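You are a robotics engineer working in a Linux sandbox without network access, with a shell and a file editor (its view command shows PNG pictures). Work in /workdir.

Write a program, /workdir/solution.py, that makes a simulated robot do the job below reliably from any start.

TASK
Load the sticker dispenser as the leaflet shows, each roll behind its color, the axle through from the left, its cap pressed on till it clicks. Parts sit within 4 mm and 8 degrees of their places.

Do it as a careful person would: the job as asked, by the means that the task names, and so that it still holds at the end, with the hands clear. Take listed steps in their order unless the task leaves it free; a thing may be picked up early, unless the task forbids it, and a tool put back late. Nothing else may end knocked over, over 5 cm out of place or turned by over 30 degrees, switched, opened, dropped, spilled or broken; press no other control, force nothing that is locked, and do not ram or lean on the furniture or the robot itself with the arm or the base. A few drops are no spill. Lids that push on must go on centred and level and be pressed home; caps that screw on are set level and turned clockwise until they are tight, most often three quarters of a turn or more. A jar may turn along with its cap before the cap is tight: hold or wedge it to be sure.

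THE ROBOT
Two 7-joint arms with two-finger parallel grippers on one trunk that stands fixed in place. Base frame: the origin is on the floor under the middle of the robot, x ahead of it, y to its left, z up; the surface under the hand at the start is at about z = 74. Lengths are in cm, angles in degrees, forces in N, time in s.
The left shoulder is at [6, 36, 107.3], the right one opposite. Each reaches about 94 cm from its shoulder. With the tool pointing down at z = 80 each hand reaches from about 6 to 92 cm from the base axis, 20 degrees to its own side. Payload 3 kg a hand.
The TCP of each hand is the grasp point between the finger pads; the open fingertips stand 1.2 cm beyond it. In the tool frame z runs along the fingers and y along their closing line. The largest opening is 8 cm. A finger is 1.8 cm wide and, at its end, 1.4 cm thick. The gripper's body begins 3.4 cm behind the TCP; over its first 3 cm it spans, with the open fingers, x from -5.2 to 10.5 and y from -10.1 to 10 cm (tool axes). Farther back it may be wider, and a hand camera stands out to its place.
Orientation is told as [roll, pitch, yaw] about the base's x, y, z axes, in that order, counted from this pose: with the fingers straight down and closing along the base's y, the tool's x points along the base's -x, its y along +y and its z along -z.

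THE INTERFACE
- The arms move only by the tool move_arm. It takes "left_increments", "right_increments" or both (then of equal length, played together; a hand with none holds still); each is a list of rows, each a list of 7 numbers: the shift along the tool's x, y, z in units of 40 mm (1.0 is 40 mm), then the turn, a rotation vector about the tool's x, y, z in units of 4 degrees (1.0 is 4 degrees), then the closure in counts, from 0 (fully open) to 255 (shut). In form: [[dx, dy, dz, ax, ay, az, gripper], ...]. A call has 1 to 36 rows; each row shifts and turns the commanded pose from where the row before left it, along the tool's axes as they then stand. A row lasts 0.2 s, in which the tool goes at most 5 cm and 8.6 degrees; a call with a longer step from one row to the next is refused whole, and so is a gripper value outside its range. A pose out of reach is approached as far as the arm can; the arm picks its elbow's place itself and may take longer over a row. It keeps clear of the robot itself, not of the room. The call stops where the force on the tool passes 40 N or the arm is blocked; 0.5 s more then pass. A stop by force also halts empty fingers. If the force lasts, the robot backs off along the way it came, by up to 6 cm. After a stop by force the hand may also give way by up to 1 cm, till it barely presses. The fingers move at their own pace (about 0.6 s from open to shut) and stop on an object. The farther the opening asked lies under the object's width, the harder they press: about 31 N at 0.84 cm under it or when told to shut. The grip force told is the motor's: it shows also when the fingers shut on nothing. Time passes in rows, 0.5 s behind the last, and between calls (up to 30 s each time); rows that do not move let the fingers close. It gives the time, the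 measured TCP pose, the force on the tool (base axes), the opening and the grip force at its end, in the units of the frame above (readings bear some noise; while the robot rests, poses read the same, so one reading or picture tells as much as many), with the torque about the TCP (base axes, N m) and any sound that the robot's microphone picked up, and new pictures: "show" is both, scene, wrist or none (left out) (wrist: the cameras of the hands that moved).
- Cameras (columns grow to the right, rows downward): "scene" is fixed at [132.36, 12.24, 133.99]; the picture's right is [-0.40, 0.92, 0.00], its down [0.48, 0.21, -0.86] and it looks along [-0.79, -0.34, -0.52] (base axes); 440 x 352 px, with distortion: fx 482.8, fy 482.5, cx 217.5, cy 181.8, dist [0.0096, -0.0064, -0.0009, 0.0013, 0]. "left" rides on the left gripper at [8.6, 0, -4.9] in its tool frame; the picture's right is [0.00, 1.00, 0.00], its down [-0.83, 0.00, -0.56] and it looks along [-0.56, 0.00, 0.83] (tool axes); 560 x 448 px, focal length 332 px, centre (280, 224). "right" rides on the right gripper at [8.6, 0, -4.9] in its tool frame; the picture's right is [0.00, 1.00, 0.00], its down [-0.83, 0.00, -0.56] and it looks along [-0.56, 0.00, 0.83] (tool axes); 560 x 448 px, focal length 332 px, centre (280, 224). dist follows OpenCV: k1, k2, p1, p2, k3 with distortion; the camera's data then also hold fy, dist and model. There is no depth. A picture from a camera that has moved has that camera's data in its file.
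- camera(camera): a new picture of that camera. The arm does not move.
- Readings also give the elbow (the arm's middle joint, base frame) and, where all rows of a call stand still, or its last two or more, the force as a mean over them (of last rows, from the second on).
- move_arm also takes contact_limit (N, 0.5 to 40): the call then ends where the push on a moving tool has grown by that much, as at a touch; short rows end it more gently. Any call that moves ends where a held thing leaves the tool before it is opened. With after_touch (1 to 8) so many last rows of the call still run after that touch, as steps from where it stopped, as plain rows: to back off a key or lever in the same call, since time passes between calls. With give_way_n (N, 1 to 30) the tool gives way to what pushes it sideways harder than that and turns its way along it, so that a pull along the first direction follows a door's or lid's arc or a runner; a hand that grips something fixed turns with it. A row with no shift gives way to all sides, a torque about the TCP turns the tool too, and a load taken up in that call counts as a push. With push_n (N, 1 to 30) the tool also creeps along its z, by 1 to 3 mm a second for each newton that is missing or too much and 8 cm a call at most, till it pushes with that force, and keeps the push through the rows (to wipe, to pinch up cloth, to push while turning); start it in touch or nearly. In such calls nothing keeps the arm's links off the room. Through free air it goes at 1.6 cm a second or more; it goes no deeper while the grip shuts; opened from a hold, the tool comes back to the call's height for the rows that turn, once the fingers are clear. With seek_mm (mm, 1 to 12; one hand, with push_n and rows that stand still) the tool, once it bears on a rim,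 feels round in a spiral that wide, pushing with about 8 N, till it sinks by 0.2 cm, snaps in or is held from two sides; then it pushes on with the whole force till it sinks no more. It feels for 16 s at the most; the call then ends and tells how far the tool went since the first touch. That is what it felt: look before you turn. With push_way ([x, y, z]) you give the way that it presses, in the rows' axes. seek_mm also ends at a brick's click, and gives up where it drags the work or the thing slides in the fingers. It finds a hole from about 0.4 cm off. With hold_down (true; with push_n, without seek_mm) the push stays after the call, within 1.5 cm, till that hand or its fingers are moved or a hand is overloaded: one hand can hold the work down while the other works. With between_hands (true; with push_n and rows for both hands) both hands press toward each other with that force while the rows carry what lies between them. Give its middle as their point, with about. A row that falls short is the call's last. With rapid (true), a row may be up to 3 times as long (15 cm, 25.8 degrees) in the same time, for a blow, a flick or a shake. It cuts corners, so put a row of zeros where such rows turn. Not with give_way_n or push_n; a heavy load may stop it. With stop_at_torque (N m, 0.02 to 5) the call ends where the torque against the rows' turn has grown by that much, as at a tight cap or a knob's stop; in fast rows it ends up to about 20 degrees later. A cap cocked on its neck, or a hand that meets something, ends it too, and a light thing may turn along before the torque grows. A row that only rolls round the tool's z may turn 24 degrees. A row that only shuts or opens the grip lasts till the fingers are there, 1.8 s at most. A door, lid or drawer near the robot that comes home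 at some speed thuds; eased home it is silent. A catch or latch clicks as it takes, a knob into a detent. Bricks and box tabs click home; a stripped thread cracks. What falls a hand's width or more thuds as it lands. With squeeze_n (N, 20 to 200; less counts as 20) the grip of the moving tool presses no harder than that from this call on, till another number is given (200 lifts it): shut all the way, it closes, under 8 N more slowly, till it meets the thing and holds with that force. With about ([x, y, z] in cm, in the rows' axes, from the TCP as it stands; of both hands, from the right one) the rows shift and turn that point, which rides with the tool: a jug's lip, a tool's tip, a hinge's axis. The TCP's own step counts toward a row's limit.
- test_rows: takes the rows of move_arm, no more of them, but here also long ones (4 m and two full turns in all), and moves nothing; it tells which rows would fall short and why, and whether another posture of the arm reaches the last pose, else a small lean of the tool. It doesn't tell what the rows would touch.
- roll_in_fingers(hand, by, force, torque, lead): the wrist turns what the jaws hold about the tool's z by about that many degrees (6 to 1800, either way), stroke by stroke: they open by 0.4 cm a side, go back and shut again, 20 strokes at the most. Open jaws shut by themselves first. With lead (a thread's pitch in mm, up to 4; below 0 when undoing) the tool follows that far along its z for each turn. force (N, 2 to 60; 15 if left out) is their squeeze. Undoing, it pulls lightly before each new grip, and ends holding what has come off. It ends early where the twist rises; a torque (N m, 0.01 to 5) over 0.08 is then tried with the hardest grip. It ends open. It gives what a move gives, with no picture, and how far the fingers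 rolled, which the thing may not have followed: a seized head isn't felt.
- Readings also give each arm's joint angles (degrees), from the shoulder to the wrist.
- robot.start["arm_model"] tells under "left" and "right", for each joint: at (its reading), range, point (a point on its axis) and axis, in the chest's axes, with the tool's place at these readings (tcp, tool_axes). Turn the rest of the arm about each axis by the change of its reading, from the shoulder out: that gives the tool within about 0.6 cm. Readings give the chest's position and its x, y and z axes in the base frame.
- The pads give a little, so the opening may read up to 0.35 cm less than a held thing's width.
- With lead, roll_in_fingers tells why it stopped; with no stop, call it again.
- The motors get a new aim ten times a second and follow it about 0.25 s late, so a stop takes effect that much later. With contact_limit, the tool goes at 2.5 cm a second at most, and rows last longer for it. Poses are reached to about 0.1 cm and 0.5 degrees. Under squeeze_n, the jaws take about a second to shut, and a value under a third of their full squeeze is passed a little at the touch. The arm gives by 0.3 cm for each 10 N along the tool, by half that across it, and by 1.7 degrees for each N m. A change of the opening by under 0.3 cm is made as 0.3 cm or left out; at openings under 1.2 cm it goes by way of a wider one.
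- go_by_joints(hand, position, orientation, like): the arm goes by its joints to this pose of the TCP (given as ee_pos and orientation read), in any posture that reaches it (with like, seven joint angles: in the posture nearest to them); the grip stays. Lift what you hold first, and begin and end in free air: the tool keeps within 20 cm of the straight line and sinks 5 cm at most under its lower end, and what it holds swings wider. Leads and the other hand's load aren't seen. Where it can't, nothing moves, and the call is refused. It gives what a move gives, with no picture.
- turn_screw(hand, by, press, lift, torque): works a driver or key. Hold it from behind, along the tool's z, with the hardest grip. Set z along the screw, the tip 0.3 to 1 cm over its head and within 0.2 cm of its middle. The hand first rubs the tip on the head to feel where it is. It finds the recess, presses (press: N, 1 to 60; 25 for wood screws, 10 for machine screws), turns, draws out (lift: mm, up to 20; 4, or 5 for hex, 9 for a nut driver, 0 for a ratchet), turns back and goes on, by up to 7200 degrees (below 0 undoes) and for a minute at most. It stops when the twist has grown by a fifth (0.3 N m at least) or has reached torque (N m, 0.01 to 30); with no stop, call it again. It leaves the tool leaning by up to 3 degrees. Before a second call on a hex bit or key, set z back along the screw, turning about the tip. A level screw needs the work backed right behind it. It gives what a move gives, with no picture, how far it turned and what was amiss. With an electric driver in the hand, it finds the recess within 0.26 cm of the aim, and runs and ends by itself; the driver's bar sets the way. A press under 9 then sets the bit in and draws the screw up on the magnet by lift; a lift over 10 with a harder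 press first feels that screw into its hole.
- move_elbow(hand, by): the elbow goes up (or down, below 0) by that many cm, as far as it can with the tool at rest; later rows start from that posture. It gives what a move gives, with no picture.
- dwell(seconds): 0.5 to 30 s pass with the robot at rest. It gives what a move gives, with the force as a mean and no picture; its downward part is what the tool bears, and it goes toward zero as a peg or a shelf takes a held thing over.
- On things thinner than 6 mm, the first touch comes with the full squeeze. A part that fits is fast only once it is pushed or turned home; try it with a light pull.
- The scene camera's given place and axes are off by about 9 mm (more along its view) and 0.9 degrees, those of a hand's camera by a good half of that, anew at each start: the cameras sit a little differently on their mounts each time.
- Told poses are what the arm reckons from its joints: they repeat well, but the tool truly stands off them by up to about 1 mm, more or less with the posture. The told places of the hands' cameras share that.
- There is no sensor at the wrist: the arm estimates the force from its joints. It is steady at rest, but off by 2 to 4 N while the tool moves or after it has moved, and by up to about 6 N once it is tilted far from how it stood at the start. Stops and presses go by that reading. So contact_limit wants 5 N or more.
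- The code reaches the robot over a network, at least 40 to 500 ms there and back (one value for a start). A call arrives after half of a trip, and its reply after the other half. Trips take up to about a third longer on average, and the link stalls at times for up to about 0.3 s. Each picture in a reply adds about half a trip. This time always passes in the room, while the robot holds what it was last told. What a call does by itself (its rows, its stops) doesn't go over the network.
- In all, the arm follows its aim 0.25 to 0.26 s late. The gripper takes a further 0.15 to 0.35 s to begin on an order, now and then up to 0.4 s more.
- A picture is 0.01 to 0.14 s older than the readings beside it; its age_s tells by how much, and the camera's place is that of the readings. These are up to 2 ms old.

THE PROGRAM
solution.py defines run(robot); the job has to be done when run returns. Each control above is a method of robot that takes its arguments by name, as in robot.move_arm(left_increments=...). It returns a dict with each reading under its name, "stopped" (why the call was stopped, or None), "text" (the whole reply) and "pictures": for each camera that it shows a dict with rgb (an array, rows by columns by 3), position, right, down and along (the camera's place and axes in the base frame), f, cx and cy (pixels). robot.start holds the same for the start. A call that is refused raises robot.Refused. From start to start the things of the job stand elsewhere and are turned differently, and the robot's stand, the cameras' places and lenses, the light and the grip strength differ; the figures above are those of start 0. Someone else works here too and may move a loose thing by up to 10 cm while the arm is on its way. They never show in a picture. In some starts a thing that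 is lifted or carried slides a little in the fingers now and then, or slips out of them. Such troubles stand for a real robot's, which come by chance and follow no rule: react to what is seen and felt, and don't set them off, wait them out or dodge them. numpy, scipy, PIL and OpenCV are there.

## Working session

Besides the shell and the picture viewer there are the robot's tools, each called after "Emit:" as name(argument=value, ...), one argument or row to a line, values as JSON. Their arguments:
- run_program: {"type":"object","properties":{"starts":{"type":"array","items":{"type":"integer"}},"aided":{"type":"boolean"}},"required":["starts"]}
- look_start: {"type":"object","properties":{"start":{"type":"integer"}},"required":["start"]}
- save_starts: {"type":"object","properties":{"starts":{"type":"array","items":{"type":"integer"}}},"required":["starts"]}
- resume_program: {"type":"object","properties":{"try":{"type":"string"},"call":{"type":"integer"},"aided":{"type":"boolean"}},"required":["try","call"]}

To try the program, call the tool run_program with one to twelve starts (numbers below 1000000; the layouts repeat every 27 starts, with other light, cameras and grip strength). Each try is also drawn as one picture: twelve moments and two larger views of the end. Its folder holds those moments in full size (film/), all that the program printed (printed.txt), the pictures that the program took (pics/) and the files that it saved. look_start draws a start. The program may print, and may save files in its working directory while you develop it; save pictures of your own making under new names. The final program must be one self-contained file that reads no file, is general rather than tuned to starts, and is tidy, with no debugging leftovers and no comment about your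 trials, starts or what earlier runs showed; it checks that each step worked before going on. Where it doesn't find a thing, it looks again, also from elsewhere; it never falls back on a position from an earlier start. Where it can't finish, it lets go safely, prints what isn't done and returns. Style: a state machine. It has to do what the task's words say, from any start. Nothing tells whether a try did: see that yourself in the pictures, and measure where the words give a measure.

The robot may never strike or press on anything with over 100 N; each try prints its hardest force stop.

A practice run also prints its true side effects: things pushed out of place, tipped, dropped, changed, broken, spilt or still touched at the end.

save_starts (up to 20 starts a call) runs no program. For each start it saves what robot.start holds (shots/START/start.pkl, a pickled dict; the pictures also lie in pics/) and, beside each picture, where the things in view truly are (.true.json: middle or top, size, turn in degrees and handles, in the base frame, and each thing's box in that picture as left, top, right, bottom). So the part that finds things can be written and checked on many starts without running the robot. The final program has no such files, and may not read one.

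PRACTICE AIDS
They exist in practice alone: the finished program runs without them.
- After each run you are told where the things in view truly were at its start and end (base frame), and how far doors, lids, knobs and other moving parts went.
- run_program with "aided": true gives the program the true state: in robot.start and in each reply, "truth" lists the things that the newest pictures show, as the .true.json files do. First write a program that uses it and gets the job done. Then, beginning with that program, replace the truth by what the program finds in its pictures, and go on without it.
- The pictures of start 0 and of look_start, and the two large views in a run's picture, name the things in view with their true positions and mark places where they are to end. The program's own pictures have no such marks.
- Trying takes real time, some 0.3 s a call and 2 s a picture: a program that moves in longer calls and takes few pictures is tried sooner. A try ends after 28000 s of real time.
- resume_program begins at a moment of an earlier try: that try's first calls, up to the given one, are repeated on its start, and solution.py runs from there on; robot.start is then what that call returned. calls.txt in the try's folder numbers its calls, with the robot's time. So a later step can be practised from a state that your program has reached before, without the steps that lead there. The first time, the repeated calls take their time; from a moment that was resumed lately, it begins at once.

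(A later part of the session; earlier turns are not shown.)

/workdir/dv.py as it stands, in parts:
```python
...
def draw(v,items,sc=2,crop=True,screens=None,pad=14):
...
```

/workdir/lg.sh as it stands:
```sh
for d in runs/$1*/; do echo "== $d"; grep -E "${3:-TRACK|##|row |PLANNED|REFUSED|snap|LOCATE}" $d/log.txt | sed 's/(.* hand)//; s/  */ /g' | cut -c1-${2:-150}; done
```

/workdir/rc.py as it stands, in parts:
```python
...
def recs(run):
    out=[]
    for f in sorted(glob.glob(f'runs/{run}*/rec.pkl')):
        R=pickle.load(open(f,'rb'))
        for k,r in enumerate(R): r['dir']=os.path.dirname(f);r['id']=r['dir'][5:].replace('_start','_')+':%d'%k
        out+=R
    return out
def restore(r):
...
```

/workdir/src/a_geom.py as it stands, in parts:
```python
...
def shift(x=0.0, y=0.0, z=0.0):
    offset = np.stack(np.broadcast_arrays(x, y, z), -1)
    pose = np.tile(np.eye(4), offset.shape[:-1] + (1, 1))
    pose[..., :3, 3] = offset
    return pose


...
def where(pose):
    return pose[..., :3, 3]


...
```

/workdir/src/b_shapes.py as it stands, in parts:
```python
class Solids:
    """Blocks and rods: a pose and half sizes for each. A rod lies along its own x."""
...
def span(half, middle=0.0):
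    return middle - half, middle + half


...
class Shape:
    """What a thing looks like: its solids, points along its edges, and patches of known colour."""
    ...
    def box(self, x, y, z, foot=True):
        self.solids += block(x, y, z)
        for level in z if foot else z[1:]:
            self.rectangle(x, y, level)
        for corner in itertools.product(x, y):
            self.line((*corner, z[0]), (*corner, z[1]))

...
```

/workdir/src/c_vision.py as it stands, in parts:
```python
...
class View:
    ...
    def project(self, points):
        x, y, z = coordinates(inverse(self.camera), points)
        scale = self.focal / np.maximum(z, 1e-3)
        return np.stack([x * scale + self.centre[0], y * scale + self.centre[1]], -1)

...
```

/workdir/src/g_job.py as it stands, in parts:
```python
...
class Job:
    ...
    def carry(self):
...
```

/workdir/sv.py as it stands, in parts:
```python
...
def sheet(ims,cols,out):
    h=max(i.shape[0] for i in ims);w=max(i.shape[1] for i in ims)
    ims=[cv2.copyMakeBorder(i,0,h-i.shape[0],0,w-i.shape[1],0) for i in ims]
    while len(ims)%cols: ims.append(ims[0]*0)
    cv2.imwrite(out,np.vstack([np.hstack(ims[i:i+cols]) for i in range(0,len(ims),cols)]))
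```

Emit:
run_program(
  starts=[104,107,113,125,130,131,132,133],
  aided=true,
)

```text
start 104: the program ran to its end; ended at 526 s after 291 calls; force stops 0; side effects: none; picture: runs/020_start104/film.png
truly, at the start (base frame, cm): dispenser frame middle [62.9, -20.4, 77.0], turned -153.0 degrees; green sticker roll middle [33.2, -15.9, 77.7], turned -34.0 degrees; yellow sticker roll middle [45.2, -15.6, 77.7], turned -34.0 degrees; red sticker roll middle [39.2, -15.8, 77.7], turned -33.0 degrees; spacer plate middle [78.3, -7.0, 78.3], turned -179.0 degrees; spacer plate middle [73.8, -7.1, 78.3], turned -179.0 degrees; dispenser axle middle [61.0, -6.7, 76.3], turned -89.0 degrees; guide bar middle [56.6, 2.0, 74.7], turned -165.0 degrees; axle cap middle [46.1, -5.4, 75.0], turned 140.0 degrees; leaflet middle [64.1, -39.9, 87.3], turned -179.0 degrees
truly, at the end (base frame, cm): dispenser frame middle [58.1, -18.0, 77.0], turned -15.0 degrees; green sticker roll middle [54.8, -15.6, 78.4], turned -105.0 degrees; yellow sticker roll middle [58.5, -16.7, 78.4], turned 75.0 degrees; red sticker roll middle [62.2, -17.7, 78.3], turned -105.0 degrees; spacer plate middle [56.5, -16.1, 78.9], turned -15.0 degrees; spacer plate middle [60.3, -17.2, 78.9], turned -15.0 degrees; dispenser axle middle [58.3, -16.6, 78.3], turned 75.0 degrees; guide bar middle [57.2, -21.3, 77.3], turned 165.0 degrees; axle cap middle [65.3, -18.5, 78.3], turned -105.0 degrees
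The dispenser is loaded.

start 107: the program ran to its end; ended at 654 s after 388 calls; force stops 0; side effects: none; picture: runs/020_start107/film.png
truly, at the start (base frame, cm): dispenser frame middle [81.8, 5.7, 77.0], turned -16.0 degrees; green sticker roll middle [77.3, -22.4, 77.7], turned 53.0 degrees; yellow sticker roll middle [77.8, -10.4, 77.7], turned 53.0 degrees; red sticker roll middle [77.5, -16.4, 77.7], turned 54.0 degrees; spacer plate middle [71.0, 23.1, 78.3], turned -92.0 degrees; spacer plate middle [70.8, 18.6, 78.3], turned -92.0 degrees; dispenser axle middle [69.8, 5.9, 76.3], turned -2.0 degrees; guide bar middle [61.2, -13.4, 74.7], turned -77.0 degrees; axle cap middle [68.5, -14.1, 75.0], turned -125.0 degrees; cherry lip balm middle [58.2, 49.4, 80.6], turned -92.0 degrees; cherry lip balm middle [64.2, 49.2, 80.6], turned -92.0 degrees; apricot lip balm middle [70.2, 48.9, 80.6], turned -92.0 degrees; apricot lip balm middle [76.2, 48.7, 80.6], turned -92.0 degrees
truly, at the end (base frame, cm): dispenser frame middle [60.0, 4.9, 77.0], turned -90.0 degrees; green sticker roll middle [61.3, 8.9, 78.3], turned -180.0 degrees; yellow sticker roll middle [61.4, 4.9, 78.3], turned 0.0 degrees; red sticker roll middle [61.4, 1.0, 78.3], turned -180.0 degrees; spacer plate middle [61.3, 2.9, 78.9], turned -90.0 degrees; spacer plate middle [61.3, 7.0, 78.9], turned -90.0 degrees; dispenser axle middle [61.4, 5.1, 78.3], turned 0.0 degrees; guide bar middle [56.6, 5.0, 77.3], turned 90.0 degrees; axle cap middle [61.4, -2.2, 78.3], turned -180.0 degrees
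Setback in GRASP: the cap is not in the fingers
Setback in PRESS: the cap does not click
Setback in PRESS: the cap does not click
The dispenser is loaded.

start 113: the program ran to its end; ended at 508 s after 328 calls; force stops 0; side effects: none; picture: runs/020_start113/film.png
truly, at the start (base frame, cm): dispenser frame middle [62.1, -21.3, 77.0], turned -113.0 degrees; green sticker roll middle [38.9, -15.6, 77.7], turned -38.0 degrees; yellow sticker roll middle [50.9, -16.4, 77.7], turned -38.0 degrees; red sticker roll middle [44.9, -16.0, 77.7], turned -37.0 degrees; spacer plate middle [84.5, -10.4, 78.3], turned 177.0 degrees; spacer plate middle [80.1, -10.1, 78.3], turned 177.0 degrees; dispenser axle middle [67.3, -8.7, 76.3], turned -93.0 degrees; guide bar middle [60.3, 1.3, 74.7], turned -128.0 degrees; axle cap middle [53.2, -7.7, 75.0], turned 167.0 degrees; leaflet middle [68.5, -45.2, 87.3], turned 176.0 degrees
truly, at the end (base frame, cm): dispenser frame middle [46.0, 1.9, 77.0], turned 165.0 degrees; green sticker roll middle [49.7, -0.5, 78.4], turned -105.0 degrees; yellow sticker roll middle [45.5, 0.6, 78.4], turned -105.0 degrees; red sticker roll middle [41.7, 1.6, 78.4], turned 75.0 degrees; spacer plate middle [43.7, 1.1, 78.9], turned 165.0 degrees; spacer plate middle [47.5, 0.0, 78.9], turned 165.0 degrees; dispenser axle middle [46.1, 0.5, 78.3], turned -105.0 degrees; guide bar middle [60.3, 1.3, 74.7], turned -128.0 degrees; axle cap middle [49.2, -10.2, 75.1], turned -64.0 degrees
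Setback in CARRY: stopped (left hand): the held thing left the tool; the commanded pose is now the measured one
Setback in PLAN: there is no way to take the cap
Setback in PLAN: there is no way to take the cap
Setback in PLAN: there is no way to take the cap
Setback in PLAN: there is no way to take the cap
Setback in PLAN: there is no way to take the cap
Setback in PLAN: there is no way to take the cap
Setback in PLAN: there is no way to take the cap
Not in place: cap, guide bar

start 125: the program ran to its end; ended at 419 s after 283 calls; force stops 0; side effects: none; picture: runs/020_start125/film.png
truly, at the start (base frame, cm): dispenser frame middle [78.8, -5.8, 77.0], turned 43.0 degrees; green sticker roll middle [52.5, -20.6, 77.7], turned 3.0 degrees; yellow sticker roll middle [61.9, -13.2, 77.7], turned 3.0 degrees; red sticker roll middle [57.2, -16.9, 77.7], turned 4.0 degrees; spacer plate middle [83.1, 13.6, 78.3], turned -142.0 degrees; spacer plate middle [79.6, 10.8, 78.3], turned -142.0 degrees; dispenser axle middle [69.2, 3.4, 76.3], turned -52.0 degrees; guide bar middle [54.7, 6.2, 74.7], turned -164.0 degrees; axle cap middle [55.2, -2.7, 75.0], turned 22.0 degrees; leaflet middle [86.2, -24.7, 87.3], turned -138.0 degrees
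truly, at the end (base frame, cm): dispenser frame middle [46.0, -6.0, 77.0], turned -60.0 degrees; green sticker roll middle [45.2, -1.8, 78.4], turned 30.0 degrees; yellow sticker roll middle [47.3, -5.5, 78.4], turned 30.0 degrees; red sticker roll middle [49.2, -8.8, 78.3], turned 30.0 degrees; spacer plate middle [48.2, -7.1, 78.9], turned -60.0 degrees; spacer plate middle [46.2, -3.6, 78.9], turned 120.0 degrees; dispenser axle middle [47.1, -5.2, 78.3], turned 30.0 degrees; guide bar middle [43.0, -7.7, 77.3], turned 120.0 degrees; axle cap middle [50.8, -11.5, 78.3], turned 30.0 degrees
The dispenser is loaded.

start 130: the program ran to its end; ended at 481 s after 283 calls; force stops 0; side effects: none; picture: runs/020_start130/film.png
truly, at the start (base frame, cm): dispenser frame middle [60.9, -24.8, 77.0], turned 93.0 degrees; green sticker roll middle [35.3, -22.7, 77.7], turned -30.0 degrees; yellow sticker roll middle [47.2, -21.6, 77.7], turned -30.0 degrees; red sticker roll middle [41.3, -22.2, 77.7], turned -29.0 degrees; spacer plate middle [79.6, -10.7, 78.3], turned -175.0 degrees; spacer plate middle [75.2, -11.1, 78.3], turned -175.0 degrees; dispenser axle middle [62.4, -11.6, 76.3], turned -85.0 degrees; guide bar middle [62.8, -2.3, 74.7], turned 22.0 degrees; axle cap middle [46.5, -5.6, 75.0], turned 124.0 degrees; leaflet middle [58.4, -45.4, 87.3], turned -175.0 degrees
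truly, at the end (base frame, cm): dispenser frame middle [38.0, -6.1, 77.0], turned 105.0 degrees; green sticker roll middle [37.7, -10.3, 78.3], turned -165.0 degrees; yellow sticker roll middle [36.7, -6.5, 78.4], turned -165.0 degrees; red sticker roll middle [35.7, -2.7, 78.3], turned 15.0 degrees; spacer plate middle [37.2, -8.3, 78.9], turned 105.0 degrees; spacer plate middle [36.2, -4.5, 78.9], turned 105.0 degrees; dispenser axle middle [36.7, -6.6, 78.3], turned -165.0 degrees; guide bar middle [41.3, -5.2, 77.3], turned 105.0 degrees; axle cap middle [34.8, 0.5, 78.3], turned 15.0 degrees
The dispenser is loaded.

start 131: the program ran to its end; ended at 451 s after 306 calls; force stops 0; side effects: none; picture: runs/020_start131/film.png
truly, at the start (base frame, cm): dispenser frame middle [62.9, -20.4, 77.0], turned -153.0 degrees; green sticker roll middle [33.2, -15.9, 77.7], turned -34.0 degrees; yellow sticker roll middle [45.2, -15.6, 77.7], turned -34.0 degrees; red sticker roll middle [39.2, -15.8, 77.7], turned -33.0 degrees; spacer plate middle [78.3, -7.0, 78.3], turned -179.0 degrees; spacer plate middle [73.8, -7.1, 78.3], turned -179.0 degrees; dispenser axle middle [61.0, -6.7, 76.3], turned -89.0 degrees; guide bar middle [56.6, 2.0, 74.7], turned -165.0 degrees; axle cap middle [46.1, -5.4, 75.0], turned 140.0 degrees; leaflet middle [64.1, -39.9, 87.3], turned -179.0 degrees; cherry lip balm middle [103.7, 7.3, 80.6], turned -179.0 degrees; cherry lip balm middle [103.9, 1.3, 80.6], turned -179.0 degrees; apricot lip balm middle [104.0, -4.7, 80.6], turned -179.0 degrees
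truly, at the end (base frame, cm): dispenser frame middle [58.3, -18.0, 77.0], turned -15.0 degrees; green sticker roll middle [54.8, -15.7, 78.3], turned 75.0 degrees; yellow sticker roll middle [58.6, -16.7, 78.3], turned 75.0 degrees; red sticker roll middle [62.5, -17.7, 78.3], turned 75.0 degrees; spacer plate middle [56.7, -16.1, 78.9], turned -15.0 degrees; spacer plate middle [60.5, -17.2, 78.9], turned -15.0 degrees; dispenser axle middle [58.5, -16.6, 78.3], turned 75.0 degrees; guide bar middle [57.4, -21.3, 77.3], turned 165.0 degrees; axle cap middle [65.5, -18.5, 78.3], turned -105.0 degrees
Setback in GRASP: stopped in row 5 (left hand): the held thing left the tool; the commanded pose is now the measured one
The dispenser is loaded.

start 132: the program ran to its end; ended at 436 s after 299 calls; force stops 0; side effects: none; picture: runs/020_start132/film.png
truly, at the start (base frame, cm): dispenser frame middle [56.1, -27.6, 77.0], turned 87.0 degrees; green sticker roll middle [27.7, -21.3, 77.7], turned -37.0 degrees; yellow sticker roll middle [39.7, -21.8, 77.7], turned -37.0 degrees; red sticker roll middle [33.7, -21.6, 77.7], turned -36.0 degrees; spacer plate middle [73.2, -15.2, 78.3], turned 178.0 degrees; spacer plate middle [68.7, -15.0, 78.3], turned 178.0 degrees; dispenser axle middle [56.0, -13.9, 76.3], turned -92.0 degrees; guide bar middle [54.6, -6.5, 74.7], turned -147.0 degrees; axle cap middle [36.9, -10.7, 75.0], turned -50.0 degrees; leaflet middle [47.8, -48.7, 87.3], turned -180.0 degrees
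truly, at the end (base frame, cm): dispenser frame middle [52.2, -24.1, 77.0], turned -15.0 degrees; green sticker roll middle [48.8, -21.7, 78.3], turned -105.0 degrees; yellow sticker roll middle [52.5, -22.7, 78.3], turned 75.0 degrees; red sticker roll middle [56.5, -23.8, 78.4], turned 75.0 degrees; spacer plate middle [54.6, -23.2, 78.9], turned 165.0 degrees; spacer plate middle [50.6, -22.1, 78.9], turned 165.0 degrees; dispenser axle middle [52.4, -22.7, 78.3], turned 75.0 degrees; guide bar middle [51.3, -27.4, 77.3], turned -15.0 degrees; axle cap middle [59.5, -24.6, 78.3], turned 75.0 degrees
Setback in APPROACH: the frame is not where it should be
The dispenser is loaded.

start 133: the program ran to its end; ended at 1024 s after 670 calls; force stops 0; side effects: none; picture: runs/020_start133/film.png
truly, at the start (base frame, cm): dispenser frame middle [63.2, -20.6, 77.0], turned -162.0 degrees; green sticker roll middle [36.4, -15.3, 77.7], turned -38.0 degrees; yellow sticker roll middle [48.4, -15.9, 77.7], turned -38.0 degrees; red sticker roll middle [42.4, -15.6, 77.7], turned -37.0 degrees; spacer plate middle [82.0, -9.8, 78.3], turned 177.0 degrees; spacer plate middle [77.5, -9.5, 78.3], turned 177.0 degrees; dispenser axle middle [64.8, -8.2, 76.3], turned -93.0 degrees; guide bar middle [72.7, 3.8, 74.7], turned -30.0 degrees; axle cap middle [57.8, -1.9, 75.0], turned -97.0 degrees; leaflet middle [52.1, -41.4, 87.3], turned 175.0 degrees
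truly, at the end (base frame, cm): dispenser frame middle [48.0, -3.6, 77.0], turned 94.0 degrees; green sticker roll middle [46.9, -7.8, 78.3], turned 4.0 degrees; yellow sticker roll middle [46.6, -3.7, 78.3], turned -176.0 degrees; red sticker roll middle [46.3, 0.3, 78.4], turned 4.0 degrees; spacer plate middle [46.7, -5.7, 78.9], turned 94.0 degrees; spacer plate middle [46.5, -1.7, 78.9], turned 94.0 degrees; dispenser axle middle [46.7, -5.3, 78.3], turned -176.0 degrees; guide bar middle [72.7, 3.8, 74.7], turned -30.0 degrees; axle cap middle [62.2, 0.8, 75.1], turned 178.0 degrees
Setback in GRASP: stopped in row 5 (left hand): the held thing left the tool; the commanded pose is now the measured one
Setback in CARRY: stopped (right hand): the held thing left the tool; the commanded pose is now the measured one
Setback in PRESS: the cap does not click
Setback in PRESS: the cap does not click
Setback in PRESS: the cap does not click
Setback in PRESS: the cap does not click
Setback in PRESS: the cap does not click
Setback in PRESS: the cap does not click
Setback in PRESS: the cap does not click
Not in place: cap, guide bar
```

```bash
cd /workdir; sh lg.sh 020 200 "##|LOCATE|row |PLANNED cap|TRACK.* cap" | grep -v "^TRACK.*clos" | sed 's/moved.*\] err/err/; s/stopped in row . : //' | uniq | cut -c1-150 | head -120
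```

```text
== runs/020_start104/
 66 mo r 125.9 [56.5, -16.05, 82.69] F [-3.1, -2.1, -0.8] g 6.99 row 4 : TOUCH, as far along as the tool got 
 71 mo r 132.2 [56.72, -16.15, 82.89] F [-1.0, -0.8, -2.6] g 6.99 row 4 : TOUCH, as far along as the tool got 
PLANNED cap left turn 0 [46.07 -5.37 75.64] -> [45. -6. 73.94] 90 1s
TRACK 38 appr cap 0.46 err [-0.06 0.01 0.26] yaw 3.7 tilt 90.0/0 
TRACK 40 carr cap held 0.56 err [-0.06 -0.11 -0.37] yaw 8.9 tilt 17.1/66 PRIOR err [-0.18 -0.09 -0.35] yaw 8.8 tilt 24.1/66
TRACK 41 veri cap 0.42 err [-0.07 -0.08 -0.06] yaw 1.4 tilt 0.0/87 
PLANNED cap right 1 [45.07 -5.82 75.59] -> [ 58.01 -17.8 73.94] -15 0s
TRACK 42 appr cap 0.35 err [-0.19 0.04 -0.06] yaw 2.7 tilt 0.0/87 
TRACK 44 carr cap held 0.30 err [0.7 0.1 0.62] yaw 3.0 tilt -6.0/87 PRIOR err [-0.25 0.07 0. ] yaw 3.1 tilt 0.0/87
TRACK 47 veri cap 0.40 err [ 0.16 -0. -0.49] yaw -0.7 tilt -0.0/90 
## The dispenser is loaded.
== runs/020_start107/
PLANNED cap left turn 0 [ 68.61 -14.07 75.66] -> [ 69. -12. 73.96] 90 0s
TRACK 38 appr cap 0.42 err [-0.04 -0.02 0.25] yaw 32.8 tilt 90.0/0 
TRACK 40 carr cap held 0.66 err [-0.01 -0.11 -0.31] yaw 36.0 tilt 19.9/66 PRIOR err [-0.13 -0.11 -0.36] yaw 36.0 tilt 23.9/66
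TRACK 41 veri cap 0.44 err [-0.03 -0.11 -0.04] yaw -0.7 tilt 0.0/90 
PLANNED cap right 1 [ 68.73 -11.29 75.61] -> [60.13 4.27 73.95] -90 0s
TRACK 42 appr cap 0.23 err [ 0.08 -0.03 -0.04] yaw -1.3 tilt 0.0/90 
## Setback in GRASP: the cap is not in the fingers
LOCATE 43 cap 4 0.37 err [ 0.03 0.05 -0.04] yaw 1.1 tilt 0.0/90 [70.04 -5.08 75.06] 0s
PLANNED cap right 2 [69.99 -4.53 75.61] -> [60.13 4.27 73.95] -90 0s
TRACK 44 appr cap 0.23 err [-0.03 -0. -0.04] yaw -0.7 tilt -0.0/90 
TRACK 46 carr cap held 0.38 err [ 0.69 -0.04 0.35] yaw 3.4 tilt 15.9/89 PRIOR err [-0.18 -0.05 -0.09] yaw 3.4 tilt 0.3/89
## Setback in PRESS: the cap does not click
TRACK 48 carr cap held 0.37 err [ 1.62 -0.02 0.34] yaw -1.0 tilt 18.4/90 PRIOR err [-0.16 -0.02 -0.09] yaw -1.1 tilt 0.0/90
## Setback in PRESS: the cap does not click
LOCATE 50 cap 4 0.41 err [ 0.04 0.07 -0.04] yaw -0.6 tilt 0.0/90 [70.03 -4.96 75.06] 1s
PLANNED cap right 1 [69.98 -4.41 75.61] -> [59.93 4.91 73.95] -90 0s
TRACK 51 appr cap 0.24 err [ 0.08 0.08 -0.04] yaw -0.1 tilt 0.0/90 
TRACK 53 carr cap held 0.50 err [ 0.14 0.06 -0.27] yaw 0.2 tilt -1.6/90 PRIOR err [-0.15 0.04 -0.14] yaw 0.2 tilt -0.1/90
TRACK 56 veri cap 0.30 err [ 0.1 -0. -0.44] yaw 0.7 tilt -0.0/90 
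## The dispenser is loaded.
== runs/020_start113/
 42 mo r 72.4 [45.66, 0.57, 77.28] F [-0.9, -1.0, -12.8] g 4.78 row 22 : TOUCH, as far along as the tool got 
PLANNED cap right turn 0 [53.25 -7.66 75.69] -> [ 60. -18. 73.99] 0 1s
TRACK 38 appr cap 0.33 err [-0.01 -0.02 0.05] yaw 8.0 tilt 90.0/0 
TRACK 40 carr cap held 0.62 err [-0.07 0.03 -0.11] yaw -19.9 tilt 22.7/66 PRIOR err [-0.16 0.03 -0.03] yaw -20.0 tilt 24.0/66
TRACK 41 veri cap 0.45 err [-0.09 0.06 -0.01] yaw 8.1 tilt -0.0/87 
PLANNED cap left 3 [ 60.57 -18.35 75.64] -> [45.91 1.95 73.99] 165 0s
TRACK 42 appr cap 0.39 err [-0.05 -0.11 -0.01] yaw 8.8 tilt -0.0/87 
## Setback in CARRY: stopped : the held thing left the tool; the commanded pose is now the measured one
LOCATE 44 cap 4 0.38 err [-0.01 0.05 -0.01] yaw 0.2 tilt -0.0/90 [ 49.17 -10.16 75.09] 0s
## Setback in PLAN: there is no way to take the cap
LOCATE 45 cap 4 0.37 err [ 0.02 0.05 -0.01] yaw 1.7 tilt 0.0/90 [ 49.19 -10.15 75.09] 0s
## Setback in PLAN: there is no way to take the cap
LOCATE 46 cap 4 0.36 err [-0.01 0.01 -0.01] yaw 1.7 tilt -0.0/90 [ 49.18 -10.19 75.09] 0s
## Setback in PLAN: there is no way to take the cap
LOCATE 47 cap 4 0.37 err [-0.06 0.05 -0.01] yaw -0.2 tilt -0.0/90 [ 49.12 -10.18 75.09] 0s
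## Setback in PLAN: there is no way to take the cap
LOCATE 48 cap 4 0.36 err [-0.06 -0.05 -0.01] yaw -1.5 tilt -0.0/90 [ 49.16 -10.27 75.09] 0s
## Setback in PLAN: there is no way to take the cap
LOCATE 49 cap 4 0.37 err [-0.08 -0.04 -0.01] yaw -1.6 tilt -0.0/90 [ 49.14 -10.27 75.09] 0s
## Setback in PLAN: there is no way to take the cap
LOCATE 50 cap 4 0.38 err [-0.02 0.04 -0.01] yaw 0.7 tilt -0.0/90 [ 49.16 -10.17 75.09] 0s
## Setback in PLAN: there is no way to take the cap
## Not in place: cap, guide bar
== runs/020_start125/
PLANNED cap left turn 0 [55.27 -2.82 75.7 ] -> [57. -3. 74.] 30 0s
TRACK 38 appr cap 0.38 err [ 0. 0.13 -0.15] yaw 22.6 tilt 90.0/0 
TRACK 40 carr cap held 0.63 err [ 0.06 -0.15 -0.2 ] yaw 41.1 tilt 22.7/66 PRIOR err [-0.1 -0.15 -0.39] yaw 41.1 tilt 24.0/66
TRACK 41 veri cap 0.37 err [-0.17 -0.19 0. ] yaw -9.6 tilt -0.0/87 
PLANNED cap right 0 [57.43 -2.76 75.65] -> [46.04 -6.19 74. ] -60 0s
TRACK 42 appr cap 0.30 err [-0.15 -0.06 0. ] yaw -8.7 tilt -0.0/87 
TRACK 44 carr cap held 0.41 err [ 0.69 0.07 -0.16] yaw -8.5 tilt 18.9/87 PRIOR err [-0.02 0.06 -0.02] yaw -8.5 tilt 0.2/87
TRACK 47 veri cap 0.30 err [-0.02 -0.06 0.09] yaw -0.5 tilt 0.0/90 
## The dispenser is loaded.
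== runs/020_start130/
 85 mo r 145.5 [36.1, -4.46, 81.53] F [1.6, -2.1, 0.4] g 7.01 row 5 : TOUCH, as far along as the tool got 
PLANNED cap right turn 0 [46.5 -5.53 75.81] -> [51. -9. 74.11] 0 0s
TRACK 38 appr cap 0.36 err [0.11 0.01 0.1 ] yaw -20.5 tilt 90.0/0 
TRACK 40 carr cap held 0.69 err [0.05 0.12 0.08] yaw 1.2 tilt 22.8/66 PRIOR err [0.06 0.11 0.2 ] yaw 1.2 tilt 24.1/66
TRACK 41 veri cap 0.54 err [-0.1 0.06 0.11] yaw -1.4 tilt 0.0/90 
PLANNED cap left 2 [51.75 -8.85 75.76] -> [37.95 -5.96 74.11] 105 0s
TRACK 42 appr cap 0.34 err [-0.14 0.12 0.11] yaw 0.5 tilt 0.0/90 
TRACK 44 carr cap held 0.51 err [-0.33 0.17 -0.04] yaw -1.0 tilt 2.8/89 PRIOR err [-0.18 0.17 -0.03] yaw -1.0 tilt 0.2/89
TRACK 47 veri cap 0.32 err [-0.19 0.11 0.01] yaw 2.2 tilt -0.0/90 
## The dispenser is loaded.
== runs/020_start131/
 138 mo l 202.5 [39.33, -15.82, 85.28] F [-2.1, -0.5, 0.4] g 2.95 row 5 : the held thing left the tool 
## Setback in GRASP: the held thing left the tool; the commanded pose is now the measured one
 139 mo l 205.0 [39.34, -15.92, 81.82] F [-0.8, 0.4, 1.5] g 0.0 row 10 : TOUCH, as far along as the tool got 
LOCATE 28 red roll 4 0.54 err [ 0.04 0.02 -0.03] yaw -0.1 tilt 0.0/90 [ 38.84 -15.78 77.67] 1s
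 199 mo l 304.5 [38.26, -11.22, 78.29] F [-1.2, 0.3, -0.9] g 2.11 row 7 : TOUCH, as far along as the tool got 
 204 mo l 309.4 [38.54, -11.26, 78.21] F [-0.6, 1.1, -0.9] g 2.11 row 5 : TOUCH, as far along as the tool got 
PLANNED cap left turn 0 [46.09 -5.42 75.67] -> [42. -3. 73.97] 0 1s
TRACK 41 appr cap 0.49 err [-0.03 -0.01 0.22] yaw 26.2 tilt 90.0/0 
TRACK 43 carr cap held 0.63 err [ 0.08 -0.12 -0.12] yaw 6.7 tilt 22.5/66 PRIOR err [-0.12 -0.12 -0.25] yaw 6.8 tilt 24.2/66
TRACK 44 veri cap 0.49 err [-0.01 -0.06 -0.03] yaw 0.8 tilt -0.0/87 
PLANNED cap right 1 [43.04 -2.85 75.62] -> [ 58.23 -17.91 73.97] -15 0s
TRACK 45 appr cap 0.39 err [-0.02 0.02 -0.03] yaw 0.7 tilt -0.0/87 
TRACK 47 carr cap held 0.43 err [ 0.25 0. -0.35] yaw -0.6 tilt 2.6/87 PRIOR err [-0.22 -0.01 0.02] yaw -0.7 tilt -0.0/87
TRACK 50 veri cap 0.48 err [ 0.16 -0.02 -0.35] yaw 0.0 tilt -0.0/90 
## The dispenser is loaded.
== runs/020_start132/
## Setback in APPROACH: the frame is not where it should be
LOCATE 1 frame 4 0.65 err [ 0.23 -0.05 -0.03] yaw -0.3 tilt -0.0/0 [ 49.24 -26.56 73.97] 1s
 77 mo l 123.5 [50.53, -21.93, 82.95] F [-0.1, -0.2, 1.2] g 7.0 row 4 : TOUCH, as far along as the tool got 
 82 mo l 128.4 [50.37, -21.92, 82.93] F [-0.5, 0.1, -0.6] g 7.0 row 5 : TOUCH, as far along as the tool got 
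PLANNED cap left turn 0 [ 36.89 -10.46 75.67] -> [36. -9. 73.97] 0 1s
TRACK 40 appr cap 0.40 err [-0.03 0.13 -0.24] yaw -30.2 tilt 90.0/0 
TRACK 42 carr cap held 0.47 err [-0.17 0.01 -0.53] yaw -28.0 tilt 14.1/66 PRIOR err [-0.15 -0. -0.3 ] yaw -28.1 tilt 24.0/66
TRACK 43 veri cap 0.42 err [-0.15 0.04 -0.03] yaw -2.8 tilt 0.0/87 
PLANNED cap right 1 [36.5 -8.58 75.62] -> [ 52.11 -23.81 73.96] -15 0s
TRACK 44 appr cap 0.44 err [-0.16 0.13 -0.03] yaw -1.0 tilt -0.0/87 
TRACK 46 carr cap held 0.25 err [0.66 0.18 0.69] yaw -1.7 tilt -6.8/87 PRIOR err [-0.16 0.17 -0.09] yaw -1.7 tilt -0.0/87
TRACK 49 veri cap 0.47 err [-0.05 0.19 -0.19] yaw -0.2 tilt -0.0/90 
## The dispenser is loaded.
== runs/020_start133/
 106 mo l 172.9 [36.45, -15.49, 85.12] F [0.4, -0.2, 0.2] g 0.0 row 5 : the held thing left the tool 
## Setback in GRASP: the held thing left the tool; the commanded pose is now the measured one
LOCATE 16 green roll 3 0.56 err [-0. -0.01 0.02] yaw -0.2 tilt 0.0/90 [ 36.4 -15.31 77.72] 1s
PLANNED cap right turn 0 [57.79 -1.91 75.72] -> [63. 0. 74.02] 90 0s
TRACK 41 appr cap 0.41 err [ 0.02 -0.03 -0. ] yaw -35.0 tilt 90.0/0 
## Setback in CARRY: stopped : the held thing left the tool; the commanded pose is now the measured one
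LOCATE 43 cap 4 0.65 err [0.02 0.07 0.01] yaw -42.2 tilt 90.0/180 [56.69 -1.27 75.02] 0s
PLANNED cap right turn 0 [56.69 -1.27 75.72] -> [63. 0. 74.02] 90 0s
TRACK 44 appr cap 0.38 err [ 0.02 0.09 -0.1 ] yaw 5.2 tilt 90.0/180 
TRACK 46 carr cap held 0.65 err [ 0. 0.01 -0.39] yaw -5.0 tilt 24.4/114 PRIOR err [-0.07 0.01 -0.14] yaw -5.1 tilt 24.1/114
TRACK 47 veri cap 0.61 err [-0.04 0.03 0.02] yaw 0.0 tilt 0.0/90 
```

```bash
cd /workdir; grep -B9 -A26 -m1 "^PRESS" runs/020_start107/log.txt | cut -c1-110; echo; grep -B7 -A12 -m1 "^PRESS" runs/020_start125/log.txt | cut -c1-130
```

```text
  250 go l 424.9 [61.37, 15.06, 87.67] F [-0.3, -0.6, -2.7] g 0.0 [15, 23, 2, 121, 49, 39, -114]  
  252 mo l 430.8 [61.39, 15.15, 78.53] F [-1.5, -0.2, -2.3] g 0.0   
  253 mo l 432.4 [61.37, 13.59, 78.54] F [-1.3, -0.3, -3.9] g 0.0   
INSERT
  254 mo r 436.0 [61.39, -5.65, 78.94] F [0.8, 0.7, -0.6] g 2.08   
  255 mo r 437.0 [61.39, -5.66, 78.83] F [0.4, 0.3, -0.4] g 2.08   
  256 mo r 438.0 [61.37, -5.76, 78.92] F [-0.5, 0.6, -2.2] g 2.08   
  257 mo r 439.0 [61.29, -5.63, 78.93] F [-0.1, 1.0, -0.5] g 2.08   
  258 mo r 440.8 [61.31, -3.25, 78.86] F [1.4, -0.3, -1.3] g 2.08   
PRESS
  259 mo l 441.9 [61.34, 13.59, 78.53] F [-0.9, 0.7, -3.9] g 0.0   
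  259 mo r 441.9 [61.3, -3.18, 78.88] F [2.2, -0.8, -2.2] g 2.08   
  260 mo l 442.9 [61.45, 13.57, 78.6] F [-1.9, 2.5, -3.9] g 0.0   
  260 mo r 442.9 [61.31, -3.19, 78.87] F [2.1, -3.2, -1.6] g 2.08   
  261 mo l 443.9 [61.42, 13.59, 78.61] F [-1.8, 3.7, -3.8] g 0.0   
  261 mo r 443.9 [61.33, -3.17, 78.86] F [1.7, -5.1, -1.6] g 2.08   
  262 mo l 444.9 [61.47, 13.58, 78.63] F [-1.6, 7.3, -3.7] g 0.0   
  262 mo r 444.9 [61.34, -3.17, 78.85] F [1.4, -7.4, -1.4] g 2.08   
  263 mo l 445.9 [61.5, 13.57, 78.56] F [-1.5, 8.7, -2.8] g 0.0   
  263 mo r 445.9 [61.33, -3.17, 78.86] F [1.3, -9.0, -1.4] g 2.08   
  264 mo l 446.9 [61.5, 13.6, 78.57] F [-0.9, 11.3, -2.7] g 0.0   
  264 mo r 446.9 [61.37, -3.14, 78.83] F [1.0, -12.8, -0.8] g 2.08   
  265 mo l 447.8 [61.52, 13.59, 78.59] F [-0.9, 12.6, -2.6] g 0.0   
  265 mo r 447.8 [61.38, -3.14, 78.83] F [0.3, -14.8, -0.6] g 2.08   
  266 mo l 448.8 [61.53, 13.58, 78.58] F [-1.1, 15.6, -2.7] g 0.0   
  266 mo r 448.8 [61.44, -3.14, 78.84] F [0.6, -16.8, -0.8] g 2.08   
  267 mo l 449.8 [61.52, 13.57, 78.54] F [-1.0, 17.3, -2.6] g 0.0   
  267 mo r 449.8 [61.45, -3.14, 78.85] F [-0.4, -19.6, 0.3] g 2.08   
  268 mo l 450.8 [61.55, 13.56, 78.59] F [-0.6, 19.2, -3.1] g 0.0   
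  268 mo r 450.8 [61.47, -3.14, 78.86] F [1.0, -22.1, 0.5] g 2.08   
  269 mo l 451.9 [61.49, 13.62, 78.53] F [-0.6, 9.7, -2.2] g 0.0   
  269 mo r 451.9 [61.48, -3.13, 78.86] F [1.7, -16.9, -0.9] g 2.08   
## Setback in PRESS: the cap does not click
RECOVER
  270 mo l 453.1 [61.33, 15.15, 78.53] F [0.2, -2.3, -4.3] g 0.0   
  271 mo l 455.3 [61.36, 15.2, 87.49] F [-0.7, -0.1, -5.2] g 0.0   

  238 go l 358.4 [42.17, 3.66, 88.17] F [1.9, -1.6, -0.4] g 0.0 [43, 8, -1, 142, 2, 28, -20]  
  240 mo l 363.7 [42.14, 3.66, 79.16] F [3.3, -0.4, 0.2] g 0.0   
  241 mo l 364.9 [42.9, 2.35, 79.18] F [1.7, 0.3, -0.3] g 0.0   
INSERT
  242 mo r 368.3 [52.21, -14.04, 79.02] F [0.4, -0.6, 1.5] g 2.05   
  243 mo r 369.1 [52.22, -14.05, 78.94] F [0.8, -0.5, 2.3] g 2.05   
  244 mo r 370.7 [51.14, -12.09, 78.98] F [1.2, -2.7, 3.1] g 2.05   
PRESS
  245 mo l 371.5 [42.96, 2.34, 79.19] F [0.0, 2.7, -0.4] g 0.0   
  245 mo r 371.5 [51.06, -12.0, 78.97] F [0.7, -3.0, 3.7] g 2.05   
  246 mo l 372.3 [42.96, 2.32, 79.12] F [-1.7, 5.6, -0.2] g 0.0   
  246 mo r 372.3 [51.07, -11.99, 78.97] F [3.4, -5.3, 2.4] g 2.05   
  247 mo l 373.1 [42.97, 2.3, 79.11] F [-2.6, 7.8, -0.2] g 0.0   
  247 mo r 373.1 [51.07, -11.98, 78.99] F [4.3, -7.0, 0.9] g 2.05   
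  248 mo l 373.9 [42.97, 2.3, 79.12] F [-3.5, 10.8, 1.0] g 0.0   
  248 mo r 373.9 [51.05, -11.96, 78.97] F [5.8, -8.6, 1.7] g 2.05   
  249 mo l 374.6 [42.97, 2.3, 79.11] F [-6.6, 13.4, 2.2] g 0.0   
  249 mo r 374.6 [51.04, -11.94, 79.02] F [6.9, -10.6, 0.5] g 2.05   
  250 mo l 375.4 [42.97, 2.29, 79.12] F [-7.4, 15.7, 3.2] g 0.0   
  250 mo r 375.4 [51.07, -11.91, 79.0] F [7.1, -12.7, 1.5] g 2.05   
```

```bash
cd /workdir; cat > t16.py <<'E'
from rc import *
ims=[]
for run,k in (('020_start133',43),('020_start113',44),('020_start107',43)):
    r=recs(run)[k];B,t,V=restore(r)
    for v in V:
        c=v.project(where(r['result'])[None])[0];im=cv2.getRectSubPix((255*v.rgb[...,::-1]**.5).astype(np.uint8),(60,60),tuple(map(float,c)))
        ims.append(cv2.resize(im,None,fx=4,fy=4,interpolation=cv2.INTER_CUBIC)[::-1,::-1].copy())
    for j in ((44,41) if '133' in run else (41,42)):
        r=recs(run)[j];B,t,V=restore(r);v=V[0]
        c=v.project(where(r['result'])[None])[0];im=cv2.getRectSubPix((255*v.rgb[...,::-1]**.5).astype(np.uint8),(120,120),tuple(map(float,c)))
        ims.append(cv2.resize(im,None,fx=2,fy=2,interpolation=cv2.INTER_CUBIC)[::-1,::-1].copy())
sheet(ims,6,'v/a.png')
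r=recs('020_start113')[44];B,t,V=restore(r)
S=Shape(.3)
for p,h in zip(B.holders.poses,B.holders.halves):
    s=Shape(.3);s.box(*[span(x) for x in h]);S.points=np.r_[S.points,carry(p,s.points)];S.tangents=np.r_[S.tangents,s.tangents@p[:3,:3].T]
sheet([draw(v,[(S,shift(),Solids())],sc=1.3,crop=False) for v in V],2,'v/b.png')
E
python t16.py
```

```text
(no output)
```

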